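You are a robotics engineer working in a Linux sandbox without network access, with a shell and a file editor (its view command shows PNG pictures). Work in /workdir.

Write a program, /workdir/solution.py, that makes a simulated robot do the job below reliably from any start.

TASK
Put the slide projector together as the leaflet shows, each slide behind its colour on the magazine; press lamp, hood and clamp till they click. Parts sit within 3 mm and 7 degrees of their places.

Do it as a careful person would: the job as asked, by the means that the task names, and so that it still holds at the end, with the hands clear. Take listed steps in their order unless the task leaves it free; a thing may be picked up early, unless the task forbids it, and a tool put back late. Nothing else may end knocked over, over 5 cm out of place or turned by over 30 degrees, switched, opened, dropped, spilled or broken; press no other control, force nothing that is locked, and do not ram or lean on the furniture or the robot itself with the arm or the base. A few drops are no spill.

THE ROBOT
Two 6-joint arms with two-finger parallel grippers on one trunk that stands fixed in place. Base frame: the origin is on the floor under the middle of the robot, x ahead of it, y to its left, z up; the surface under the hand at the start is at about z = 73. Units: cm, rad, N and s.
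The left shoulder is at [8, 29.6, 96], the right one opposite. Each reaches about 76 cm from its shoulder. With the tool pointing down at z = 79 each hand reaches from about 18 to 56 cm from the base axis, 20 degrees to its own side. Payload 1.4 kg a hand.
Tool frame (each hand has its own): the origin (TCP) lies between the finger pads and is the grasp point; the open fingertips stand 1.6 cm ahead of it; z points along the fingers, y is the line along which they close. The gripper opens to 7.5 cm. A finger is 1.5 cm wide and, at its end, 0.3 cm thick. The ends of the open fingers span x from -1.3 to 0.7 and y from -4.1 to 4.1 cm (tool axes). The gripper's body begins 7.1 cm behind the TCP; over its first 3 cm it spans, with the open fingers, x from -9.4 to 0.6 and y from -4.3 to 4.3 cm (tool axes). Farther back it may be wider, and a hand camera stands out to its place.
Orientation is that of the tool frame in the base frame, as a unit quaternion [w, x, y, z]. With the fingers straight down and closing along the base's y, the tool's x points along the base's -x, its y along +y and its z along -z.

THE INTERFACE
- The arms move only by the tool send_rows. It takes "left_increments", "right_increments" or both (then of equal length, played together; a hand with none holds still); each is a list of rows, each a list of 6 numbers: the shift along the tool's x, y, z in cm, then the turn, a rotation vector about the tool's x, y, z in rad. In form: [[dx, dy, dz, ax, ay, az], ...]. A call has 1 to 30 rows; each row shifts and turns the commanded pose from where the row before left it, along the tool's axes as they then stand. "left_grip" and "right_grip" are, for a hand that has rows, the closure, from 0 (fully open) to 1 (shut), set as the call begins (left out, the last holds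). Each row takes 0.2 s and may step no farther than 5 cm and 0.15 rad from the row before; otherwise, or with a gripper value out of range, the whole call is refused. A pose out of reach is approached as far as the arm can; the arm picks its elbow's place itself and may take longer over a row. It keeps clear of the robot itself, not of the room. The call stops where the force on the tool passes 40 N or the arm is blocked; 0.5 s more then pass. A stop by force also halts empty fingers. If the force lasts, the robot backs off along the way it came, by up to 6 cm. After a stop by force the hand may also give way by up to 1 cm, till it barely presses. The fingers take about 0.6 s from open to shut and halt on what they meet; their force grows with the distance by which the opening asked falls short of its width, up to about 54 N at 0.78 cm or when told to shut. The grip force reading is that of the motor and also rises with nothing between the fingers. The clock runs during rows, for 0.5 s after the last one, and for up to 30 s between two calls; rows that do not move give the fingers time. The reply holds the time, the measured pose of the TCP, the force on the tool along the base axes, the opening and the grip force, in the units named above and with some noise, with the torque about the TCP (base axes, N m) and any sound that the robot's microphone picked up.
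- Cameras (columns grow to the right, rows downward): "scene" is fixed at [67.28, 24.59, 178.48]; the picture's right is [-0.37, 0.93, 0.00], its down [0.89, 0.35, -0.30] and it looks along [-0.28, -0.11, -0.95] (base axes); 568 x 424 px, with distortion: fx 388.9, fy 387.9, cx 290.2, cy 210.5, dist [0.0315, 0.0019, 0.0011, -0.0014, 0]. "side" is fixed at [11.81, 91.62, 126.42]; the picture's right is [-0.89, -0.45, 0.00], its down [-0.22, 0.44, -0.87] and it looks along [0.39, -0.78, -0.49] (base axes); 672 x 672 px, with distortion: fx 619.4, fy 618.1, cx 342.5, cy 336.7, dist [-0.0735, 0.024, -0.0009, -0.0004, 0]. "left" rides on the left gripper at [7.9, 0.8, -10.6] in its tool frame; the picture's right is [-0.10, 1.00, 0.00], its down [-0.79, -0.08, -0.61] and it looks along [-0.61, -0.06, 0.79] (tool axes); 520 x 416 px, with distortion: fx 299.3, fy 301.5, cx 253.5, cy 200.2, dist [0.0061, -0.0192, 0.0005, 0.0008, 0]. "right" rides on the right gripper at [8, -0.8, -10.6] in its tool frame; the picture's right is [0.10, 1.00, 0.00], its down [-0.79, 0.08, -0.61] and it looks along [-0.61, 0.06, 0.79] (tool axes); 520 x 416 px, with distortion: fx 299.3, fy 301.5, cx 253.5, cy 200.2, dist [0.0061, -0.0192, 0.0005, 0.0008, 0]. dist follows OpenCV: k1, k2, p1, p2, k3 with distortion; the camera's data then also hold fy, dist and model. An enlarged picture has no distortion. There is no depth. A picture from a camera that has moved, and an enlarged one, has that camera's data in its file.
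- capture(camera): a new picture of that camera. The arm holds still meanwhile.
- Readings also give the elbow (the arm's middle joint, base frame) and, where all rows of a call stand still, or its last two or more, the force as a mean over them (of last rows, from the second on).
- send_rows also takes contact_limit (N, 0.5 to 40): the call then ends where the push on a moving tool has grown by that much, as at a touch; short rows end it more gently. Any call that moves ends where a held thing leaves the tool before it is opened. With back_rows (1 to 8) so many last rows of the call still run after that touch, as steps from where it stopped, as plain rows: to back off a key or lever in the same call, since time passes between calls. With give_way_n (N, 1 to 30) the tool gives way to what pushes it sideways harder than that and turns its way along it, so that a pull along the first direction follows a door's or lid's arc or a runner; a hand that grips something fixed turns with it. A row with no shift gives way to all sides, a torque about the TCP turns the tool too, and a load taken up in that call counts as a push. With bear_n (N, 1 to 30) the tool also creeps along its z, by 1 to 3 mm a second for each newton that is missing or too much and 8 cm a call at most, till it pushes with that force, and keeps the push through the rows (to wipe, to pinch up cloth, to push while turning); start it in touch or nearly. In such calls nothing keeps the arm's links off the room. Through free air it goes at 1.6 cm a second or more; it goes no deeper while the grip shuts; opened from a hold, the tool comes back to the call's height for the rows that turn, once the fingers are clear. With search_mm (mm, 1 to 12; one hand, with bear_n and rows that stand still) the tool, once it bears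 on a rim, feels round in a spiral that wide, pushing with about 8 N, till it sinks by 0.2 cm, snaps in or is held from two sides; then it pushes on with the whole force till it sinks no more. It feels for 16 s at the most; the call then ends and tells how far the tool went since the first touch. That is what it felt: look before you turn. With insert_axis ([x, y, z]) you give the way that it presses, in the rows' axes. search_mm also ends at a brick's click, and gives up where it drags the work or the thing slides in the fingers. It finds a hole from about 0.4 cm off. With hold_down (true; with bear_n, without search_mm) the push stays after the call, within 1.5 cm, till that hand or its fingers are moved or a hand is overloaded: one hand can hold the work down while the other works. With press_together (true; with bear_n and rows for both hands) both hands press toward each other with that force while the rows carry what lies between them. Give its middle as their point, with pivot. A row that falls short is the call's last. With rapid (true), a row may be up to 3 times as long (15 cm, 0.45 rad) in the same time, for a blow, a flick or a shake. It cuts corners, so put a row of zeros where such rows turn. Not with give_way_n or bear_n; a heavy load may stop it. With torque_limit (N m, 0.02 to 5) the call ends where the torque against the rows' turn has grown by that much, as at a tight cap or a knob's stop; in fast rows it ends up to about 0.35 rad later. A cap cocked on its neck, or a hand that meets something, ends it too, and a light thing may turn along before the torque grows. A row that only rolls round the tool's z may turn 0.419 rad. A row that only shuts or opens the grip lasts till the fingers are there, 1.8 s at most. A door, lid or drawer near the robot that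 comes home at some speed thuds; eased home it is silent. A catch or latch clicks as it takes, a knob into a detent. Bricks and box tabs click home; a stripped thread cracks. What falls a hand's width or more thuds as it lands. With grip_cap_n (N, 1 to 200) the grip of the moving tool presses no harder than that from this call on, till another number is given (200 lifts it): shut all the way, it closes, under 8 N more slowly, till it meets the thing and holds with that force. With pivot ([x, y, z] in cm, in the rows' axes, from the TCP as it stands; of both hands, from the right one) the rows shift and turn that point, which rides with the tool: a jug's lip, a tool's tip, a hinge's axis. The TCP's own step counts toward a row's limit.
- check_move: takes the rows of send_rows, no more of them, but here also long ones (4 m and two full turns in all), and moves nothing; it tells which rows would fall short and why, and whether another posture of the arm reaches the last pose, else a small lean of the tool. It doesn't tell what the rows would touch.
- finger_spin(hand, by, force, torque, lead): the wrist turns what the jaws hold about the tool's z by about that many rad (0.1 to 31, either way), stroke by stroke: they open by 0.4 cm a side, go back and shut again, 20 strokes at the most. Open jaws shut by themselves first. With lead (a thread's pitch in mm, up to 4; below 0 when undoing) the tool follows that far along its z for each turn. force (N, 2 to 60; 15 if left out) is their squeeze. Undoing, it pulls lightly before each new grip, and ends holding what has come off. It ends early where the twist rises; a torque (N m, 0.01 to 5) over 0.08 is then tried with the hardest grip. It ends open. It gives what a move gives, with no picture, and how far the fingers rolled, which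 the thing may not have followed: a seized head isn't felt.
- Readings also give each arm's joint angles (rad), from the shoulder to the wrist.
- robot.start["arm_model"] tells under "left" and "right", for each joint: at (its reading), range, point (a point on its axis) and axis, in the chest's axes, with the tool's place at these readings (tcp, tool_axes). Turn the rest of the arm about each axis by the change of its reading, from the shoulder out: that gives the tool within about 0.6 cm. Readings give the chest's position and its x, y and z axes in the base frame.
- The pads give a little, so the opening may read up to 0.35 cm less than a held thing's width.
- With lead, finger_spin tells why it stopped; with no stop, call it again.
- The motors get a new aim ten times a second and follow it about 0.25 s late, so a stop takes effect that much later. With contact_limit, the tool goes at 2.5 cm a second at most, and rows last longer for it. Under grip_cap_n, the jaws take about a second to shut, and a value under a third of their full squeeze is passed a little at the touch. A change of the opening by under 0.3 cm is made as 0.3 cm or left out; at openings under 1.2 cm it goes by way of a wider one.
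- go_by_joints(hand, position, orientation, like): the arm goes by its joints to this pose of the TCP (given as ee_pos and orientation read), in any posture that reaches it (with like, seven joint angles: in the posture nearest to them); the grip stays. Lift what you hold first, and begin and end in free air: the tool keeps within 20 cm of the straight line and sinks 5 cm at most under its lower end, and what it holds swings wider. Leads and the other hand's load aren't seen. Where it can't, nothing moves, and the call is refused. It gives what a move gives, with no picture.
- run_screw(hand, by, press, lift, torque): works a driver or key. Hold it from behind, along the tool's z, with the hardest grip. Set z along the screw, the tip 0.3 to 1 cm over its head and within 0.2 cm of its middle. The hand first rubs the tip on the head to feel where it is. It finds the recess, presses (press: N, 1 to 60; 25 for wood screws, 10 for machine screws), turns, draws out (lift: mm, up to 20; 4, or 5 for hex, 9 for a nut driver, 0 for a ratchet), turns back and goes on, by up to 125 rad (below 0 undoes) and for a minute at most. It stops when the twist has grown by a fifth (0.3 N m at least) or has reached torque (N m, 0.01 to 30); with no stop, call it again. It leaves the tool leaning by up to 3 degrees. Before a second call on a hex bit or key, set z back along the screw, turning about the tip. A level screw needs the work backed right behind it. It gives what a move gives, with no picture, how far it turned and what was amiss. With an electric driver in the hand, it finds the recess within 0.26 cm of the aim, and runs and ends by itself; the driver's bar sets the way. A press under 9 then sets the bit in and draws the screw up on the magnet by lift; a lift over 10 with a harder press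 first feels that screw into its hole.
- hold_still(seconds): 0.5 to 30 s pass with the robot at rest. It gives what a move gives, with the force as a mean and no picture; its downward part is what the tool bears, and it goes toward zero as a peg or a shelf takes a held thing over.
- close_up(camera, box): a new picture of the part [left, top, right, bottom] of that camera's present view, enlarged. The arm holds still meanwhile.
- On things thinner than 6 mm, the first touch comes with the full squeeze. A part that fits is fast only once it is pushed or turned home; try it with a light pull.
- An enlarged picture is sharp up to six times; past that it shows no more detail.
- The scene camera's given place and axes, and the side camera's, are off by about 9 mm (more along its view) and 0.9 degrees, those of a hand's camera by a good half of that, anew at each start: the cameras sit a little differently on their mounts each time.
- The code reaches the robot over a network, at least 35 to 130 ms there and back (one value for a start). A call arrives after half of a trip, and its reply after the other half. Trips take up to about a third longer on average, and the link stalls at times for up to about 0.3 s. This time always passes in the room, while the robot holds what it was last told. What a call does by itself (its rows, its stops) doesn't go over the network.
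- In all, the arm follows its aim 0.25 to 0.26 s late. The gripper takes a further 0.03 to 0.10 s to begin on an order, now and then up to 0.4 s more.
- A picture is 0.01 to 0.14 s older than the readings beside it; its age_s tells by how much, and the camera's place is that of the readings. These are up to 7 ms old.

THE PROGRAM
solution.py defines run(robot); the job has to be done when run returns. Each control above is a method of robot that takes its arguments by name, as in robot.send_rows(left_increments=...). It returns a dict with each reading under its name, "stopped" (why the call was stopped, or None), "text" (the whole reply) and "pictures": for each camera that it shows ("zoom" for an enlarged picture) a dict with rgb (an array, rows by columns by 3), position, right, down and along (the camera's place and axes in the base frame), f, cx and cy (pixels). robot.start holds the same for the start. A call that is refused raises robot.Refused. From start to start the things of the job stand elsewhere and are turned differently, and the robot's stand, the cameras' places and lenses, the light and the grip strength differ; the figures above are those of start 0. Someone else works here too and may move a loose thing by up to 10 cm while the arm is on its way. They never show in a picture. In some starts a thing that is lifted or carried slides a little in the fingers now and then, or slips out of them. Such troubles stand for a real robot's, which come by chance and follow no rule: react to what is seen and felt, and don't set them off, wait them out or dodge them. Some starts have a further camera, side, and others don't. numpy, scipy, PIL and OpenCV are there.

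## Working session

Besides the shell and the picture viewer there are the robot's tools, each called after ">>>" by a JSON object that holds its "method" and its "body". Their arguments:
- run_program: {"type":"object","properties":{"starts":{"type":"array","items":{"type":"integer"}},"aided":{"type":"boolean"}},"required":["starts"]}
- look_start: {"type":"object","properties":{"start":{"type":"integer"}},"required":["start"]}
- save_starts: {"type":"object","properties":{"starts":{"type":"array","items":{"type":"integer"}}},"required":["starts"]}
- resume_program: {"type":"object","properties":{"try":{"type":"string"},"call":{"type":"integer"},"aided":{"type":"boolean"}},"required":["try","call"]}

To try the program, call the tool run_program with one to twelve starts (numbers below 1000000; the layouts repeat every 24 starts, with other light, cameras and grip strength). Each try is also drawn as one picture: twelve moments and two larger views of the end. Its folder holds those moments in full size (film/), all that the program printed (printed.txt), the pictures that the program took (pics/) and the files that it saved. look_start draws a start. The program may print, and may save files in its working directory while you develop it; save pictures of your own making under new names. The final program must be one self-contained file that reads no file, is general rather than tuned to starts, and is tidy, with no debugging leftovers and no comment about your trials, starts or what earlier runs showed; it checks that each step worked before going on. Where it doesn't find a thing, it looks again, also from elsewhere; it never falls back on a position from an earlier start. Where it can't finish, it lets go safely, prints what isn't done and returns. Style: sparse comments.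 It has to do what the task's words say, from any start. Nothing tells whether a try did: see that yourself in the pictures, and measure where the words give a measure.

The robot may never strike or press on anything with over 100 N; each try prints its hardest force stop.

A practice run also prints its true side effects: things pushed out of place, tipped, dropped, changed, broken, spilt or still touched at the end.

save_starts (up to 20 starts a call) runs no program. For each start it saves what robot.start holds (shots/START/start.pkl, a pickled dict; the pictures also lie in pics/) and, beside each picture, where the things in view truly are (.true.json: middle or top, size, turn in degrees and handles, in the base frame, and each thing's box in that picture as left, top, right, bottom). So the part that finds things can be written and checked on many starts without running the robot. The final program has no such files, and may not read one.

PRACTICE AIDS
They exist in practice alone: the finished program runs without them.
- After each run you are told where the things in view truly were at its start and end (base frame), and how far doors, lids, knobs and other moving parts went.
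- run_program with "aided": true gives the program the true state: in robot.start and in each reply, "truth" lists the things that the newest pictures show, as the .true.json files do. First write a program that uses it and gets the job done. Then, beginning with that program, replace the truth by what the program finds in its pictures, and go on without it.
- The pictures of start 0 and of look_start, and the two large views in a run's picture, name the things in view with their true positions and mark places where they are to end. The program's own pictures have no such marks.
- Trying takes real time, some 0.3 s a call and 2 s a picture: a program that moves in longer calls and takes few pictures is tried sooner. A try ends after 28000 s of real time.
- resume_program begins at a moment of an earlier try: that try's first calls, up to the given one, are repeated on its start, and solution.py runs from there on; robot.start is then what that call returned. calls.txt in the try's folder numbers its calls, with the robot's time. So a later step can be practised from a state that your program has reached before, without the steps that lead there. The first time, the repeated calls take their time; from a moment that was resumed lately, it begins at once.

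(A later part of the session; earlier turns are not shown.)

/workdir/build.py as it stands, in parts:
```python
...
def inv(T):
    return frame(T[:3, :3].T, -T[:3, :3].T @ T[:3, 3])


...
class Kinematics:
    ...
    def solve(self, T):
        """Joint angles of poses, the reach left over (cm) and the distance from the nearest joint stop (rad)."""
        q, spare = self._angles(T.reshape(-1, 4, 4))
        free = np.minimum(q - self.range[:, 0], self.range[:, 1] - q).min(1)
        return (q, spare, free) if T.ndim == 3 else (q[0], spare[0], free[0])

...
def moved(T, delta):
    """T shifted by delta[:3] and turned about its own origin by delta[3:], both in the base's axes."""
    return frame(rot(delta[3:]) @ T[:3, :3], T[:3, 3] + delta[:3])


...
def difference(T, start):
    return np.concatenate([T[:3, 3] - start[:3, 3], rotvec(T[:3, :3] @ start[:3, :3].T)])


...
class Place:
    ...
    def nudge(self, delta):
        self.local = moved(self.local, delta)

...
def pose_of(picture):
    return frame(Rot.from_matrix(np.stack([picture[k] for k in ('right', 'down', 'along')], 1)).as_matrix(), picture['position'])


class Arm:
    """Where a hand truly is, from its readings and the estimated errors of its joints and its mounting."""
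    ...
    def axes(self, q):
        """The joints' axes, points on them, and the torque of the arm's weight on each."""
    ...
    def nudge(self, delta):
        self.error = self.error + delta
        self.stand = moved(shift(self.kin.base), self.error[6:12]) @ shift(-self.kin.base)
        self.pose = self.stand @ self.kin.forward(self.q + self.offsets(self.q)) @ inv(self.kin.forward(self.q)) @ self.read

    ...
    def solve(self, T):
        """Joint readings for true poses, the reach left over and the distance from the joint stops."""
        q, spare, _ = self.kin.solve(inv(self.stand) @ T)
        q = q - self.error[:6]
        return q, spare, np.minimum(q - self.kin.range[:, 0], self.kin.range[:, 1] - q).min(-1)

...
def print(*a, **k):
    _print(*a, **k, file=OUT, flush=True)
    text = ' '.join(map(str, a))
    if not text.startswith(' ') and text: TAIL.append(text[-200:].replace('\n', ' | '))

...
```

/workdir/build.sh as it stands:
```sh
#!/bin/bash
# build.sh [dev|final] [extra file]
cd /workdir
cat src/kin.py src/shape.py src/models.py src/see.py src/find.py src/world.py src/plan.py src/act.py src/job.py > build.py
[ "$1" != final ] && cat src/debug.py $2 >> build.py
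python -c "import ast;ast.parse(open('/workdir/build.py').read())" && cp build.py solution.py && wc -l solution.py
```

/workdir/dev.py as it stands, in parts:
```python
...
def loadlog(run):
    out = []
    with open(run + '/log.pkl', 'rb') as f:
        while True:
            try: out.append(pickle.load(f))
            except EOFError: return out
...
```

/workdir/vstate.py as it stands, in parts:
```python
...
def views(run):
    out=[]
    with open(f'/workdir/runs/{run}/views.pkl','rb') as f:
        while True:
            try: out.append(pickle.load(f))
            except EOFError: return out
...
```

View /workdir/v/a.png

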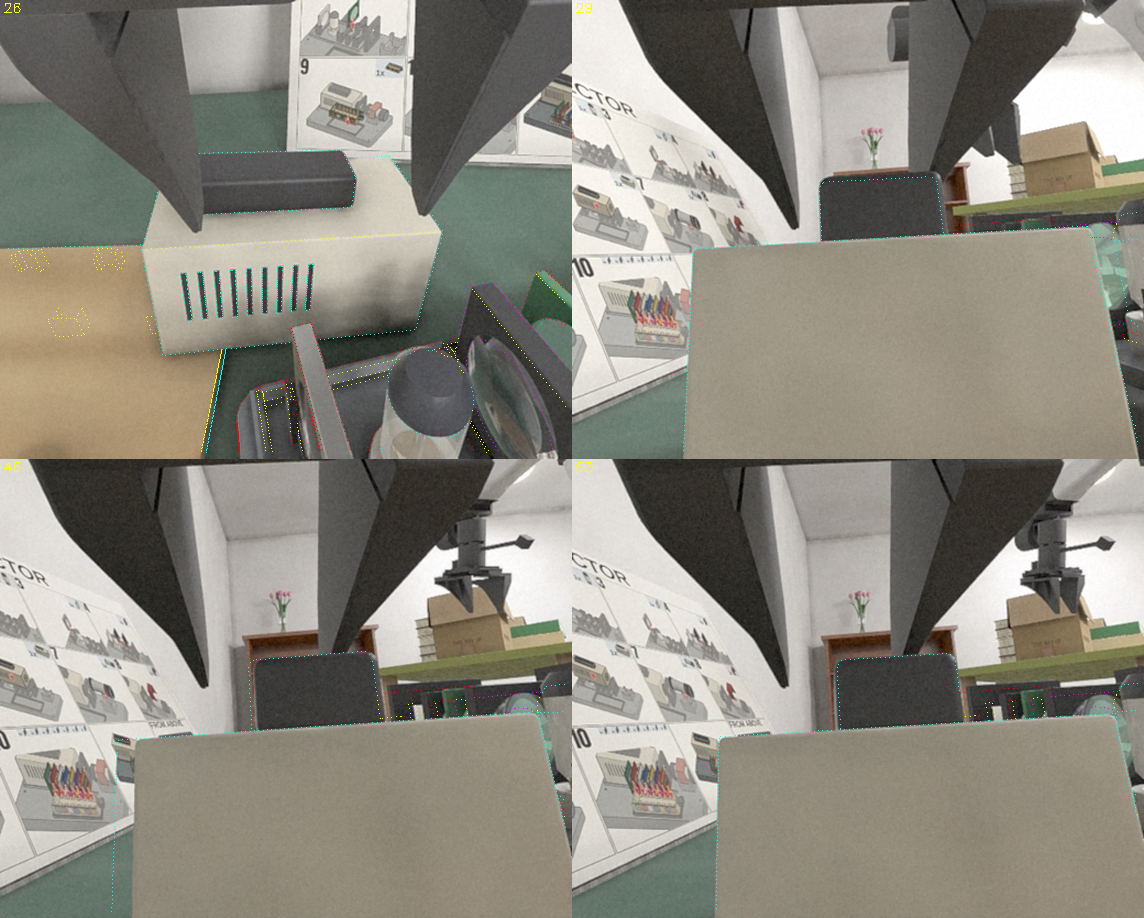

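```bash
cd /workdir && awk '/^class Filter/{f=1} /def weigh_sky/{f=0} f' src/world.py | head -290
```

```text
class Filter:
    """One Kalman filter for the errors of the arms and cameras and for the poses of all that stands free."""

    def __init__(self):
        self.cov, self.blocks = np.zeros((0, 0)), {}

    def reset(self, owner, cov):
        if owner not in self.blocks:
            self.blocks[owner] = slice(len(self.cov), len(self.cov) + len(cov))
            self.cov = np.pad(self.cov, (0, len(cov)))
        k = self.blocks[owner]
        self.cov[k], self.cov[:, k] = 0, 0
        self.cov[k, k] = cov

    def loosen(self, owner, cov, keep=1.0):
        k = self.blocks[owner]
        self.cov[k] *= np.reshape(keep, (-1, 1))
        self.cov[:, k] *= keep
        self.cov[k, k] += cov

    def rows(self, terms):
        H = np.zeros((6, len(self.cov)))
        for owner, J in terms:
            H[:, self.blocks[owner]] += J
        return H

    def doubt(self, terms):
        H = self.rows(terms)
        return H @ self.cov @ H.T

    def tie(self, owner, terms, cov):
        """Lets an owner's error be the given sum of other errors, plus some of its own."""
        self.reset(owner, cov)
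        H, k = self.rows(terms), self.blocks[owner]
        across = H @ self.cov
        self.cov[k] += across
        self.cov[:, k] += across.T
        self.cov[k, k] += across @ H.T

    def update(self, terms, info, vector, noise):
        H = self.rows(terms)
        gain = self.cov @ H.T @ np.linalg.inv(np.eye(6) + info @ (H @ self.cov @ H.T + noise))
        self.cov -= gain @ info @ H @ self.cov
        self.cov = (self.cov + self.cov.T) / 2
        step = gain @ vector
        for owner, k in self.blocks.items():
            owner.nudge(step[k])


def both(T):
    return np.kron(np.eye(2), T[:3, :3])


class Place:
    """An estimated pose, free or riding on a parent."""

    def __init__(self, local, parent=None):
        self.local, self.parent, self.surprises = local, parent, 0.0

    @property
    def pose(self):
        return self.parent.pose @ self.local if self.parent else self.local

    def nudge(self, delta):
        self.local = moved(self.local, delta)

    def terms(self, point):
        """How each estimated error moves a point that rides on this place."""
        own = carry(self.pose[:3, 3], point)
        return [(self, own @ both(self.parent.pose)), *self.parent.terms(point)] if self.parent else [(self, own)]


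class Thing(Place):
    def __init__(self, name, pose):
        super().__init__(pose)
        self.name, self.kind = name, name.rstrip(' 12')
        self.model, self.seen, self.sky = MODELS[self.kind], 0, 0.2

    @property
    def centre(self):
        return apply(self.pose, self.model.centre)

    @property
    def inverted(self):
        return self.sky < -0.03


def pose_of(picture):
    return frame(Rot.from_matrix(np.stack([picture[k] for k in ('right', 'down', 'along')], 1)).as_matrix(), picture['position'])


class Arm:
    """Where a hand truly is, from its readings and the estimated errors of its joints and its mounting."""

    DOUBT = np.concatenate([np.full(6, 0.04), np.full(3, 0.5), np.full(3, 0.014), np.full(6, 0.005), np.full(6, 0.003)]) ** 2
    MASSES = np.array([0, 0.7, 0.7, 0.4, 0.4, 0.7]) * 0.098

    def __init__(self, side, start):
        self.side, self.kin = side, Kinematics(start['arm_model'][side], np.array(start['chest position']))
        self.error = np.zeros(len(self.DOUBT))
        self.set(self.take(start))
        picture = start['pictures'][side]
        self.lens = {k: picture[k] for k in ('f', 'cx', 'cy')} | {'size': np.array(picture['rgb'].shape[1::-1])}
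        self.mount = inv(self.read) @ pose_of(picture)
        self.camera = Place(self.mount, self)
        self.aim, self.rests, self.width = self.read, 3, 0.0

    def take(self, reply):
        w, x, y, z = reply[self.side + '_orientation']
        self.opening, self.squeeze = reply[self.side + '_opening'], reply[self.side + '_grasp_force']
        self.force = np.array(reply[self.side + '_wrist_force'])
        return frame(Rot.from_quat([x, y, z, w]).as_matrix(), reply[self.side + '_ee_pos'])

    def set(self, read):
        self.read, self.q = read, self.kin.solve(read)[0]
        self.nudge(0)

    def axes(self, q):
        """The joints' axes, points on them, and the torque of the arm's weight on each."""
        links = [np.eye(4), *self.kin.chain(q)]
        axes = np.array([T[:3, :3] @ a for T, a in zip(links, self.kin.axis)])
        points = np.array([apply(T, p) for T, p in zip(links, self.kin.point)])
        weights = np.array([apply(T, p) for T, p in zip(links[1:], self.kin.point[[1, 2, 3, 4, 5, 5]])])
        torque = [np.cross(weights[j:] - points[j], -EZ).T @ self.MASSES[j:] @ axes[j] for j in range(6)]
        return axes, points, np.array(torque)

    def skeleton(self, q):
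        joints, T = self.axes(q)[1], self.kin.forward(q)
        hand = apply(T, [(0, 0, 0), (0, 0, 4), (7, 0, -11), (-6, 0, -8), (-4.4, 0, -15)])
        return np.vstack([np.linspace(joints[2], joints[3], 4), joints[4], hand])

    def hides(self, eye, thing):
        return thing.parent is self or np.linalg.norm(np.cross(self.skeleton(self.q) - eye, unit(thing.centre - eye)), axis=1).min() < 7

    def offsets(self, q):
        return self.error[:6] + self.error[12:18] * self.axes(q)[2] + self.error[18:]

    def nudge(self, delta):
        self.error = self.error + delta
        self.stand = moved(shift(self.kin.base), self.error[6:12]) @ shift(-self.kin.base)
        self.pose = self.stand @ self.kin.forward(self.q + self.offsets(self.q)) @ inv(self.kin.forward(self.q)) @ self.read

    def terms(self, point):
        axes, points, torque = self.axes(self.q + self.error[:6])
        J = np.vstack([np.cross(axes, point - points).T, axes.T])
        return [(self, np.hstack([J, carry(self.kin.base, point), J * torque, J]))]

    def solve(self, T):
        """Joint readings for true poses, the reach left over and the distance from the joint stops."""
        q, spare, _ = self.kin.solve(inv(self.stand) @ T)
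        q = q - self.error[:6]
        return q, spare, np.minimum(q - self.kin.range[:, 0], self.kin.range[:, 1] - q).min(-1)

    def true(self, q):
        return self.stand @ self.kin.forward(q + self.error[:6])

    def reading(self, T):
        q = self.solve(T)[0]
        return self.kin.forward(q + self.error[:6] - self.offsets(q))


FLAT = spread([0, 0, 0.03], [0.1, 0.1, 0])
BLUR = spread(0.02, 0.1)


def blur(eye, thing):
    """What a fit leaves open: distance and angles of small things, and the place in its own plane of a held plate seen edge-on."""
    ray, A = 0.015 * (thing.centre - eye) / thing.model.radius, both(thing.pose)
    edge_on = thing.kind in PLATES and isinstance(thing.parent, Arm) and abs(unit(ray) @ thing.pose[:3, 0]) < 0.2
    return BLUR + np.pad(np.outer(ray, ray), (0, 3)) + spread(0, 1.5 / thing.model.radius) + edge_on * A @ spread([0, 3, 3], [60, 0, 0]) @ A.T


def lengthwise(T):
    return spread([0.3, 0.3, 0.2], 3) + np.pad(9 * np.outer(T[:3, 0], T[:3, 0]), (0, 3))


def in_range(P):
    return 15 < P[0] < 105 and abs(P[1]) < 80


class World:
    """What is known about the arms, the cameras and the things on the table."""

    def __init__(self, start):
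        self.filter, self.things, self.last_seen, self.taken_from = Filter(), {}, {}, {}
        self.arms = [Arm(side, start) for side in ('left', 'right')]
        for arm in self.arms:
            self.unlearn(arm)
        self.overhead = Place(pose_of(start['pictures']['scene']))
        A = both(self.overhead.pose)
        self.filter.reset(self.overhead, A @ spread([0.4, 0.4, 1.3], 0.6) @ A.T)
        self.outline, self.looks, self.missed, self.refuted = np.zeros((0, 3)), 0, [], []

    def __getitem__(self, name):
        return self.things[name]

    def unlearn(self, arm):
        arm.nudge(-arm.error)
        arm.camera.local, arm.camera.surprises = arm.mount, 0.0
        self.filter.reset(arm, np.diag(arm.DOUBT))
        self.filter.reset(arm.camera, spread(0.45, 0.4))

    def scene(self, without=(), hands=False):
        out = [(t.model, t.pose) for t in self.things.values() if t not in without] + [(BEAM, np.eye(4))]
        return out + [(finger_model(round(arm.opening, 2)), arm.pose) for arm in self.arms if hands]

    def riders(self, place):
        return [r for t in self.things.values() if t.parent is place for r in (t, *self.riders(t))]

    def follow(self, arm, read):
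        """Takes a new reading; the play in the joints is drawn anew as they turn."""
        before = arm.q
        arm.set(read)
        keep = np.ones(len(arm.DOUBT))
        keep[18:] = np.exp(-(np.abs(arm.q - before) + 0.3 * np.abs(arm.q - before).max()) / 0.3)
        self.filter.loosen(arm, np.diag(arm.DOUBT * (1 - keep ** 2)), keep)
        arm.nudge(arm.error * (keep - 1))

    def level(self, P):
        """The height of what lies under points: the table, a tray or the projector's deck."""
        height = np.zeros(np.shape(P)[:-1])
        for name, half, top in (('optics tray', (10.7, 15), BOARD), ('slide tray', (10.7, 15), BOARD), ('projector', (13.5, 8.8), DECK)):
            if name in self.things:
                height = np.maximum(height, top * (np.abs(apply(inv(self[name].pose), P)[..., :2]) < half).all(-1))
        return TOP + height

    def seen_from(self, camera, place):
        point = place.pose[:3, 3]
        return place.terms(point) + [(owner, -J) for owner, J in camera.terms(point)]

    def absorb(self, view, camera, place, result, noise=BLUR):
        """Takes a fit into the filter; it must have been made with the camera's present pose."""
        seen, cov = inv(camera.pose) @ result.pose, self.filter.cov
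        for _ in range(1 + 2 * (np.abs(difference(result.pose, place.pose)).max() > 0.5)):
            self.filter.cov = cov.copy()
            vector = result.info @ difference(camera.pose @ seen, place.pose) + result.pull
            self.filter.update(self.seen_from(camera, place), result.info, vector, noise)
        view.pose = camera.pose

    def measure(self, view, camera, thing, extra=0, start=None, near=None):
        """Fits a thing near where it is believed to be, or near some other pose."""
        cov, riders = 2.5 * self.filter.doubt(self.seen_from(camera, thing)) + spread(0.08, 0.4) + extra, self.riders(thing)
        carried = [(t.model, inv(thing.pose) @ t.pose) for t in riders]
        return fit(view, thing.model, thing.pose if near is None else near, cov, self.scene([thing, *riders], True), carried, start)

    def best_along(self, view, camera, thing, result):
        """Most edges of a long part still fit when it has shifted lengthwise, so clearly better fits are sought along its axis."""
        other = self.measure(view, camera, thing, lengthwise(result.pose), near=result.pose)
        better = other.good and other.count > 100 and other.support > result.support + 0.04 and apart(other.pose, result.pose)[0] > 0.9
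        return self.best_along(view, camera, thing, other) if better else result
```

```bash
cd /workdir && grep -n "def observe" -B12 -A48 src/world.py; grep -n "def ease" -A3 src/plan.py | head -3; sed -n 1,40p runs/059_start237/trace.txt | grep '@' | sed 's/  */ /g' | cut -c1-200
```

```text
292-            result, jumped, wide = other, True, wide + lengthwise(thing.local)
293-        if jumped:
294-            self.filter.loosen(thing, wide)
295-        if result.good or (result.fair and suspect):
296-            self.absorb(view, camera, thing, result, blur(view.eye, thing))
297-            thing.seen = self.looks
298-            if thing.kind in LABELS:
299-                self.weigh_sky(view, thing)
300-        elif result.count > 150 and result.support < (0.31 if result.count > 300 else 0.22) and thing.model.radius > 5:
301-            self.missed.append(thing)
302-        return result
303-
304:    def observe(self, view, camera, focus=None):
305-        """Learns from all that a view shows, the large things first; returns the fit of the thing in focus."""
306-        self.looks, self.missed = self.looks + 1, []
307-        loose = [t for t in self.things.values() if t is not focus and t.name != 'leaflet' and (t.parent is None or t.model.radius > 5)]
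308-        near = [t for t in loose if view.depth(t.centre) > 3 and view.holds(view.project(t.centre), -t.model.radius * view.f / view.depth(t.centre))]
309-        counts = {t: len(Edges(view, t.model, t.pose, self.scene([t], True), 8).index) for t in near}
310-        for thing in sorted(near, key=lambda t: -counts[t] * t.model.radius ** 0.5):
311-            if counts[thing] >= 20:
312-                self.confirm(view, camera, thing)
313-        return self.confirm(view, camera, focus, True) if focus else None
314-
315-    def put(self, name, pose, cov, parent=None):
316-        thing = self.things.setdefault(name, Thing(name, pose))
317-        thing.parent, thing.local = parent, inv(parent.pose) @ pose if parent else pose
318-        A = both(inv(parent.pose)) if parent else np.eye(6)
319-        self.filter.reset(thing, A @ cov @ A.T)
320-        return thing
321-
322-    def forget(self, thing):
323-        self.last_seen[thing.name] = self.things.pop(thing.name).centre
324-
325-    def hand_over(self, thing, parent, cov):
326-        """Lets a thing ride on another parent, or on none, from where it now is."""
327-        pose = thing.pose
328-        terms = thing.terms(pose[:3, 3]) + [(o, -J) for o, J in (parent.terms(pose[:3, 3]) if parent else [])]
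329-        A = both(inv(parent.pose)) if parent else np.eye(6)
330-        own = sum(J for o, J in terms if o is thing)
331-        cov = cov + self.filter.doubt([(thing, own)])
332-        self.filter.tie(thing, [(o, A @ J) for o, J in terms if o is not thing], A @ cov @ A.T)
333-        thing.parent, thing.local = parent, inv(parent.pose) @ pose if parent else pose
334-
335-    def adopt(self, view, camera, name, result):
336-        """Starts a thing anew from a fit; large things lie flat on the table."""
337-        T, model = result.pose, MODELS[name.rstrip(' 12')]
338-        if model.radius > 10:
339-            flat = frame(rot(EZ, np.arctan2(T[1, 0], T[0, 0])), T[:3, 3] + (T[:3, 3] - view.eye) * (TOP - T[2, 3]) / (T[2, 3] - view.eye[2]))
340-            thing = self.put(name, flat, FLAT + spread([5, 5, 0], [0, 0, 10]))
341-        else:
342-            lever = carry(apply(T, model.centre), T[:3, 3])
343-            thing = self.put(name, T, lever @ spread([3, 3, 0.35], [5, 5, 15]) @ lever.T)
344-            thing.sky = 0.0
345-        self.absorb(view, camera, thing, result, BLUR if model.radius > 10 and name != 'leaflet' else 9 * BLUR + spread(0.3, 1) * (name == 'leaflet'))
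346-        return thing
347-
348-    def oddness(self, name, T):
349-        """How much speaks against a pose: another thing is there, it was not there before, it leans or has toppled, or it is on the dark projector."""
350-        model = MODELS[kind := name.rstrip(' 12')]
351-        centre, core = apply(T, model.centre), apply(T, 0.3 * model.centre + 0.7 * model.skin(0.8))
352-        others = [t for t in self.things.values() if t.name != name and model.radius < 10]
163:def ease(arm, T, lift):
164-    """The cost of working at tool poses: infinite out of reach, least upright and well within it."""
165-    q, spare, free = arm.solve(T)
 stock @7
 @10 top optics tr 0.73/147/c1 d=0.06,0.1; slide tra 0.74/142/c1 d=0.02,0.0; hood 0.87/110/c0 d=0.05,0.5; *projector 0.59/900/c0 d=0.03,0.0
 @11 l projector 0.57/900/c2 d=3.22,5.6; slide tra 0.67/170/c0 d=0.12,0.4; hood 0.80/296/c2 d=0.50,1.4; optics tr 0.57/62/c0 d=0.01,0.0;
 @13 l projector 0.59/777/c1 d=0.36,0.3; slide tra 0.62/193/c1 d=0.15,0.3; hood 0.80/241/c1 d=0.08,0.5; magazine 0.58/172/c0 d=0.08,1.5;
 @15 l optics tr 0.59/454/c0 d=0.10,0.1; projector 0.61/413/c0 d=0.02,0.0; hood 0.83/349/c1 d=0.07,0.2;
 @18 top slide tra 0.73/142/c0 d=0.01,0.0; optics tr 0.73/122/c0 d=0.01,0.0; hood 0.87/106/c0 d=0.03,0.1; *projector 0.52/900/c0 d=0.00,0.0
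 @19 r projector 0.45/826/c1 d=3.48,4.1; hood 0.70/305/c3 d=0.43,1.0; optics tr? 0.38/74/c1 d=0.00,0.0;
 @21 r projector 0.57/769/c6 d=0.84,1.8; hood 0.74/206/c1 d=0.07,0.3; optics tr 0.64/89/c1 d=0.06,0.2;
 @23 r magazine 0.62/734/c3 d=0.61,1.6; slide tra 0.70/436/c0 d=0.04,0.1; projector 0.73/49/c1 d=0.11,0.1; clamp 0.64/66/c1 d=0.50,0.8;
 @26 l optics tr 0.56/311/c1 d=0.37,0.4; projector 0.61/281/c1 d=0.05,0.2; *hood 0.80/602/c1 d=0.07,0.1
 @29 l projector!! 0.23/105/c3 d=0.00,0.0; *hood 0.67/171/c5 d=1.64,1.5
 stock @40
```

```bash
cd /workdir; grep -n "def confirm" -B9 -A22 src/world.py | head -42; cat vstate.py | head -30; sed -n 1,8p ov.py; cat replay.py | head -30
```

```text
263-        """How a thing may have moved unseen: slid in the fingers, been pushed along the table, or knocked."""
264-        if isinstance(thing.parent, Arm):
265-            point, cov = np.array([0, 0, 0.7]), spread([0.5, 0.03, 0.5], [1.5, 10, 1.5])
266-        else:
267-            point = apply(thing.local, thing.model.centre)
268-            cov = spread([3.5, 3.5, 0.01], [0.05, 0.05, 10]) if thing.model.radius > 10 else spread([0.8, 0.8, 0.4], 12)
269-        lever = carry(point, thing.local[:3, 3])
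270-        return lever @ cov @ lever.T
271-
272:    def confirm(self, view, camera, thing, suspect=False):
273-        """Measures a thing, also farther off where it fits badly or is suspect, and learns from a good fit."""
274-        result = self.measure(view, camera, thing)
275-        if result.count > 40 and not result.good:
276-            result = max(result, self.measure(view, camera, thing, start=result.pose), key=lambda f: f.merit)
277-        among_likes, wide = thing.kind in PLATES and isinstance(thing.parent, Thing) and not result.false, self.upset(thing)
278-        if thing.model.radius > 10 and result.count > 300:
279-            camera.surprises = 0.8 * camera.surprises + (not result.good or result.cost > 10)
280-        jumped = result.good and result.cost > 10 and thing.parent is None
281-        if jumped and not suspect and thing.model.radius > 10 and result.count < 200:
282-            return result
283-        if (suspect and not among_likes) or (result.count > 150 and not result.good and thing.parent is None):
284-            A = both(thing.parent.pose) if thing.parent else np.eye(6) * (1 if suspect or thing.model.radius < 10 else 0.25)
285-            other = self.measure(view, camera, thing, A @ wide @ A.T)
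286-            least = result.support + (0.1 if result.good else 0.05 if result.fair else -0.02)
287-            if isinstance(thing.parent, Thing):
288-                least = max(result.support + 0.12, 0.55 - 0.12 * result.false) if other.count > 100 and self.oddness(thing.name, other.pose) < 1 else 1
289-            if other.good and other.support > least:
290-                result, jumped = other, True
291-        if suspect and thing.kind in LONG and (other := self.best_along(view, camera, thing, result)) is not result:
292-            result, jumped, wide = other, True, wide + lengthwise(thing.local)
293-        if jumped:
294-            self.filter.loosen(thing, wide)
# job_from_views(run, n, ns): a Job with the believed poses of the first view at or after call n (arm errors zero)
import pickle, numpy as np
from dev import loadlog
def views(run):
    out=[]
    with open(f'/workdir/runs/{run}/views.pkl','rb') as f:
        while True:
            try: out.append(pickle.load(f))
            except EOFError: return out
def job_from_views(run,n,ns,held=None,side=None):
    start=pickle.load(open(f'/workdir/runs/{run}/log.pkl','rb'))[2]
    for c,p in start['pictures'].items(): p['rgb']=np.zeros((416,520,3) if c in('left','right') else (424,568,3),np.uint8)
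    job=ns['Job'](type('R',(),{'start':start})); W=job.world
    k,_,things,arms=next(v for v in views(run) if v[0]>=n)
    for a,(T,op) in zip(W.arms,arms): a.set(T); a.aim=T; a.opening=a.width=op
    for name,T in things.items(): W.put(name,T,ns['spread'](.1,1),W.arms[side] if name==held else None)
    W.outline=pickle.load(open(f"/workdir/v/det{int(run.split('start')[1])%24}.pkl",'rb'))[1]
    return job
# ov.py RUN cols n... : overlays of believed poses on the pictures taken at calls n  ->  v/a.png
from lib import *
def allviews(run):
    V={}
    with open(run+'/views.pkl','rb') as f:
        while True:
            try: x=pickle.load(f); V[x[0]]=x[1:]
            except EOFError: return V
# replay(run, n, current=False): runs the run's own solution.py (or the current build) on its recorded replies, stops before call n+1; returns (namespace, job)
import sys, os, glob, pickle, tempfile
from dev import loadlog, loadpic
import numpy as np
class Stop(BaseException): pass
class Replay:
    class Refused(Exception): pass
    def __init__(self, run, n):
        self.L, self.n, self.i = loadlog(run), n, 0
        files = sorted((f for f in glob.glob(run + '/pics/*.png') if not os.path.basename(f).startswith('000_')), key=lambda f: int(os.path.basename(f).split('_')[0]))
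        self.files = dict(zip([i for i, x in enumerate(self.L) if x[0] in ('capture', 'close_up')], files))
        self.start = self.L[0][2]
        for c, p in self.start['pictures'].items(): p['rgb'] = loadpic(f'{run}/pics/000_{c}')['rgb']
    def __getattr__(self, name):
        def call(**k):
            self.i += 1
            if self.i > self.n or self.i >= len(self.L): raise Stop()
            n, a, r = self.L[self.i]
            if n != name: print('DIVERGED at', self.i, n, name); raise Stop()
            for p in r['pictures'].values(): p['rgb'] = loadpic(self.files[self.i])['rgb']
            return r
        return call
def replay(run, n, current=False, patch=None):
    run = os.path.abspath(run); src = open('/workdir/build.py' if current else run + '/solution.py').read()
    os.makedirs('/tmp/rp', exist_ok=True); here = os.getcwd(); os.chdir('/tmp/rp')
    ns = {'__name__': 'sol'}; exec(compile(src, 'sol', 'exec'), ns); ns['REPLAY'] = True
    if patch: patch(ns)
    ns['LOG'] = ns['Logged'](Replay(run, n)); job = ns['Job'](ns['LOG'])
    try: job.assemble()
    except Stop: pass
```

```bash
cd /workdir && cat > t82.py <<'E'
# fit arm error models to believed camera poses (relative to a fixed thing)
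import sys,pickle
exec(open('lib.py').read())
from dev import loadlog
from vstate import views
from scipy.optimize import least_squares
run=sys.argv[1]; L=loadlog('runs/'+run); V=views(run); start=L[0][2]
for c,p in start['pictures'].items(): p['rgb']=np.zeros((416,520,3),np.uint8)
arm=Arm('left',start); D=[]; ref=None
for n,pose,things,arms in V:
    if L[n][0]!='close_up' or L[n][1]['camera']!='left' or n>70: continue
    if n==26: ref=things['hood']
    read=pose_of(L[n][2]['pictures']['zoom'])@inv(arm.mount)
    D.append((n,read,pose,things['hood']))
D=[(n,r,ref@inv(h)@p if n in(29,63,57) else p) for n,r,p,h in D if n not in (46,)]
def model(x,read,extra):
    arm.error=np.r_[x[:18],np.zeros(6)]; arm.read,arm.q=read,arm.kin.solve(read)[0]
    t=arm.axes(arm.q)[2]
    arm.error[18:]=x[24:30]*{'none':0*t,'back':np.tanh(t/0.05),'gain':arm.q-arm.kin.at}[extra]; arm.nudge(0)
    return arm.pose@moved(arm.mount,x[18:24])
sd=np.r_[np.sqrt(Arm.DOUBT[:18]),[.45]*3,[.007]*3,[.02]*6]
for n,r,p in D: q=arm.kin.solve(r)[0]; print(n,np.degrees(q).round(),arm.axes(q)[2].round(2))
for extra,use in (('none',[d for d in D if d[0] not in(29,63)]),('none',D),('back',D),('gain',D)):
    res=lambda x,use=use:np.r_[np.concatenate([difference(p,model(x,r,extra))/[.15,.15,.15,.006,.006,.006] for n,r,p in use]),x/sd]
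    s=least_squares(res,np.zeros(30)); print(extra,len(use),'cost',round(s.cost,1),'off',np.degrees(s.x[:6]).round(1),'sag',np.degrees(s.x[12:18]).round(2),'extra',np.degrees(s.x[24:]).round(1))
    for n,r,p in D:
        d=difference(p,model(s.x,r,extra))
        if n in(26,29,63): print('   ',n,d[:3].round(2),np.degrees(d[3:]).round(1))
E
export OMP_NUM_THREADS=1 OPENBLAS_NUM_THREADS=1; python t82.py 059_start237
```

```text
11 [36. 20. 88. 61. 90.  2.] [0.   8.48 5.85 0.43 0.   0.  ]
13 [ 13.  33.  75.  71.  65. -79.] [0.   9.69 5.57 0.15 0.16 0.  ]
15 [10. 26. 89. 63. 95. 57.] [ 0.    8.84  5.53  0.2  -0.03  0.  ]
26 [17. 50. 64. 50. 93. 18.] [ 0.   11.62  5.91  0.55 -0.02  0.  ]
29 [  2.  71.  39.  62.  24. -75.] [ 0.   12.83  5.75  0.34  0.34  0.  ]
43 [ 13.  49.  64.  51.  80. -14.] [ 0.   11.58  5.93  0.56  0.06 -0.  ]
55 [  6.  31.  78.  58.  73. -36.] [ 0.    9.78  5.87  0.46  0.11 -0.  ]
57 [21. 51. 59. 56. 98. 34.] [ 0.   11.75  5.89  0.49 -0.05  0.  ]
60 [ 12.  49.  64.  50.  80. -14.] [ 0.   11.59  5.93  0.56  0.06 -0.  ]
63 [  1.  73.  33.  65.  24. -75.] [ 0.   12.94  5.78  0.34  0.34  0.  ]
none 8 cost 30.1 off [ 0.9  1.8 -1.9 -3.9  3.2 -0.7] sag [ 0.   -0.02  0.03  0.22 -0.02 -0.  ] extra [0. 0. 0. 0. 0. 0.]
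    26 [-0.08  0.13  0.12] [-0.1  0.2 -0.4]
    29 [ 0.8   0.64 -0.64] [-1.4  0.7 -0.3]
    63 [ 0.42  0.92 -0.42] [1.1 1.2 3.3]
none 10 cost 105.3 off [ 0.8 -0.3  0.3 -5.2  2.8 -0.6] sag [ 0.    0.08  0.11  0.1   0.16 -0.  ] extra [0. 0. 0. 0. 0. 0.]
    26 [-0.07  0.11  0.14] [-0.2  0.  -0.7]
    29 [ 0.47 -0.03 -0.17] [-1.2  0.3 -0.7]
    63 [0.05 0.24 0.07] [1.3 0.8 2.9]
back 10 cost 104.4 off [ 0.8 -0.2  0.3 -4.3  2.8 -0.6] sag [ 0.    0.08  0.13  0.14  0.14 -0.  ] extra [-0.  -0.   0.1 -1.1  0.2  0. ]
    26 [-0.07  0.12  0.14] [-0.2  0.  -0.7]
    29 [ 0.48 -0.04 -0.17] [-1.2  0.3 -0.7]
    63 [0.05 0.24 0.07] [1.3 0.7 2.9]
gain 10 cost 97.2 off [ 1.   0.7  0.2 -5.1  2.8 -0.9] sag [-0.   -0.06  0.13  0.1   0.   -0.  ] extra [ 1.1  0.5 -0.6 -0.6 -0.5 -0.2]
    26 [-0.07  0.12  0.08] [-0.2 -0.  -0.5]
    29 [ 0.48 -0.06 -0.2 ] [-1.5  0.  -1.1]
    63 [0.06 0.22 0.07] [1.1 0.4 2.5]
```

```bash
cd /workdir && ./build.sh dev
```

```text
2821 solution.py
```

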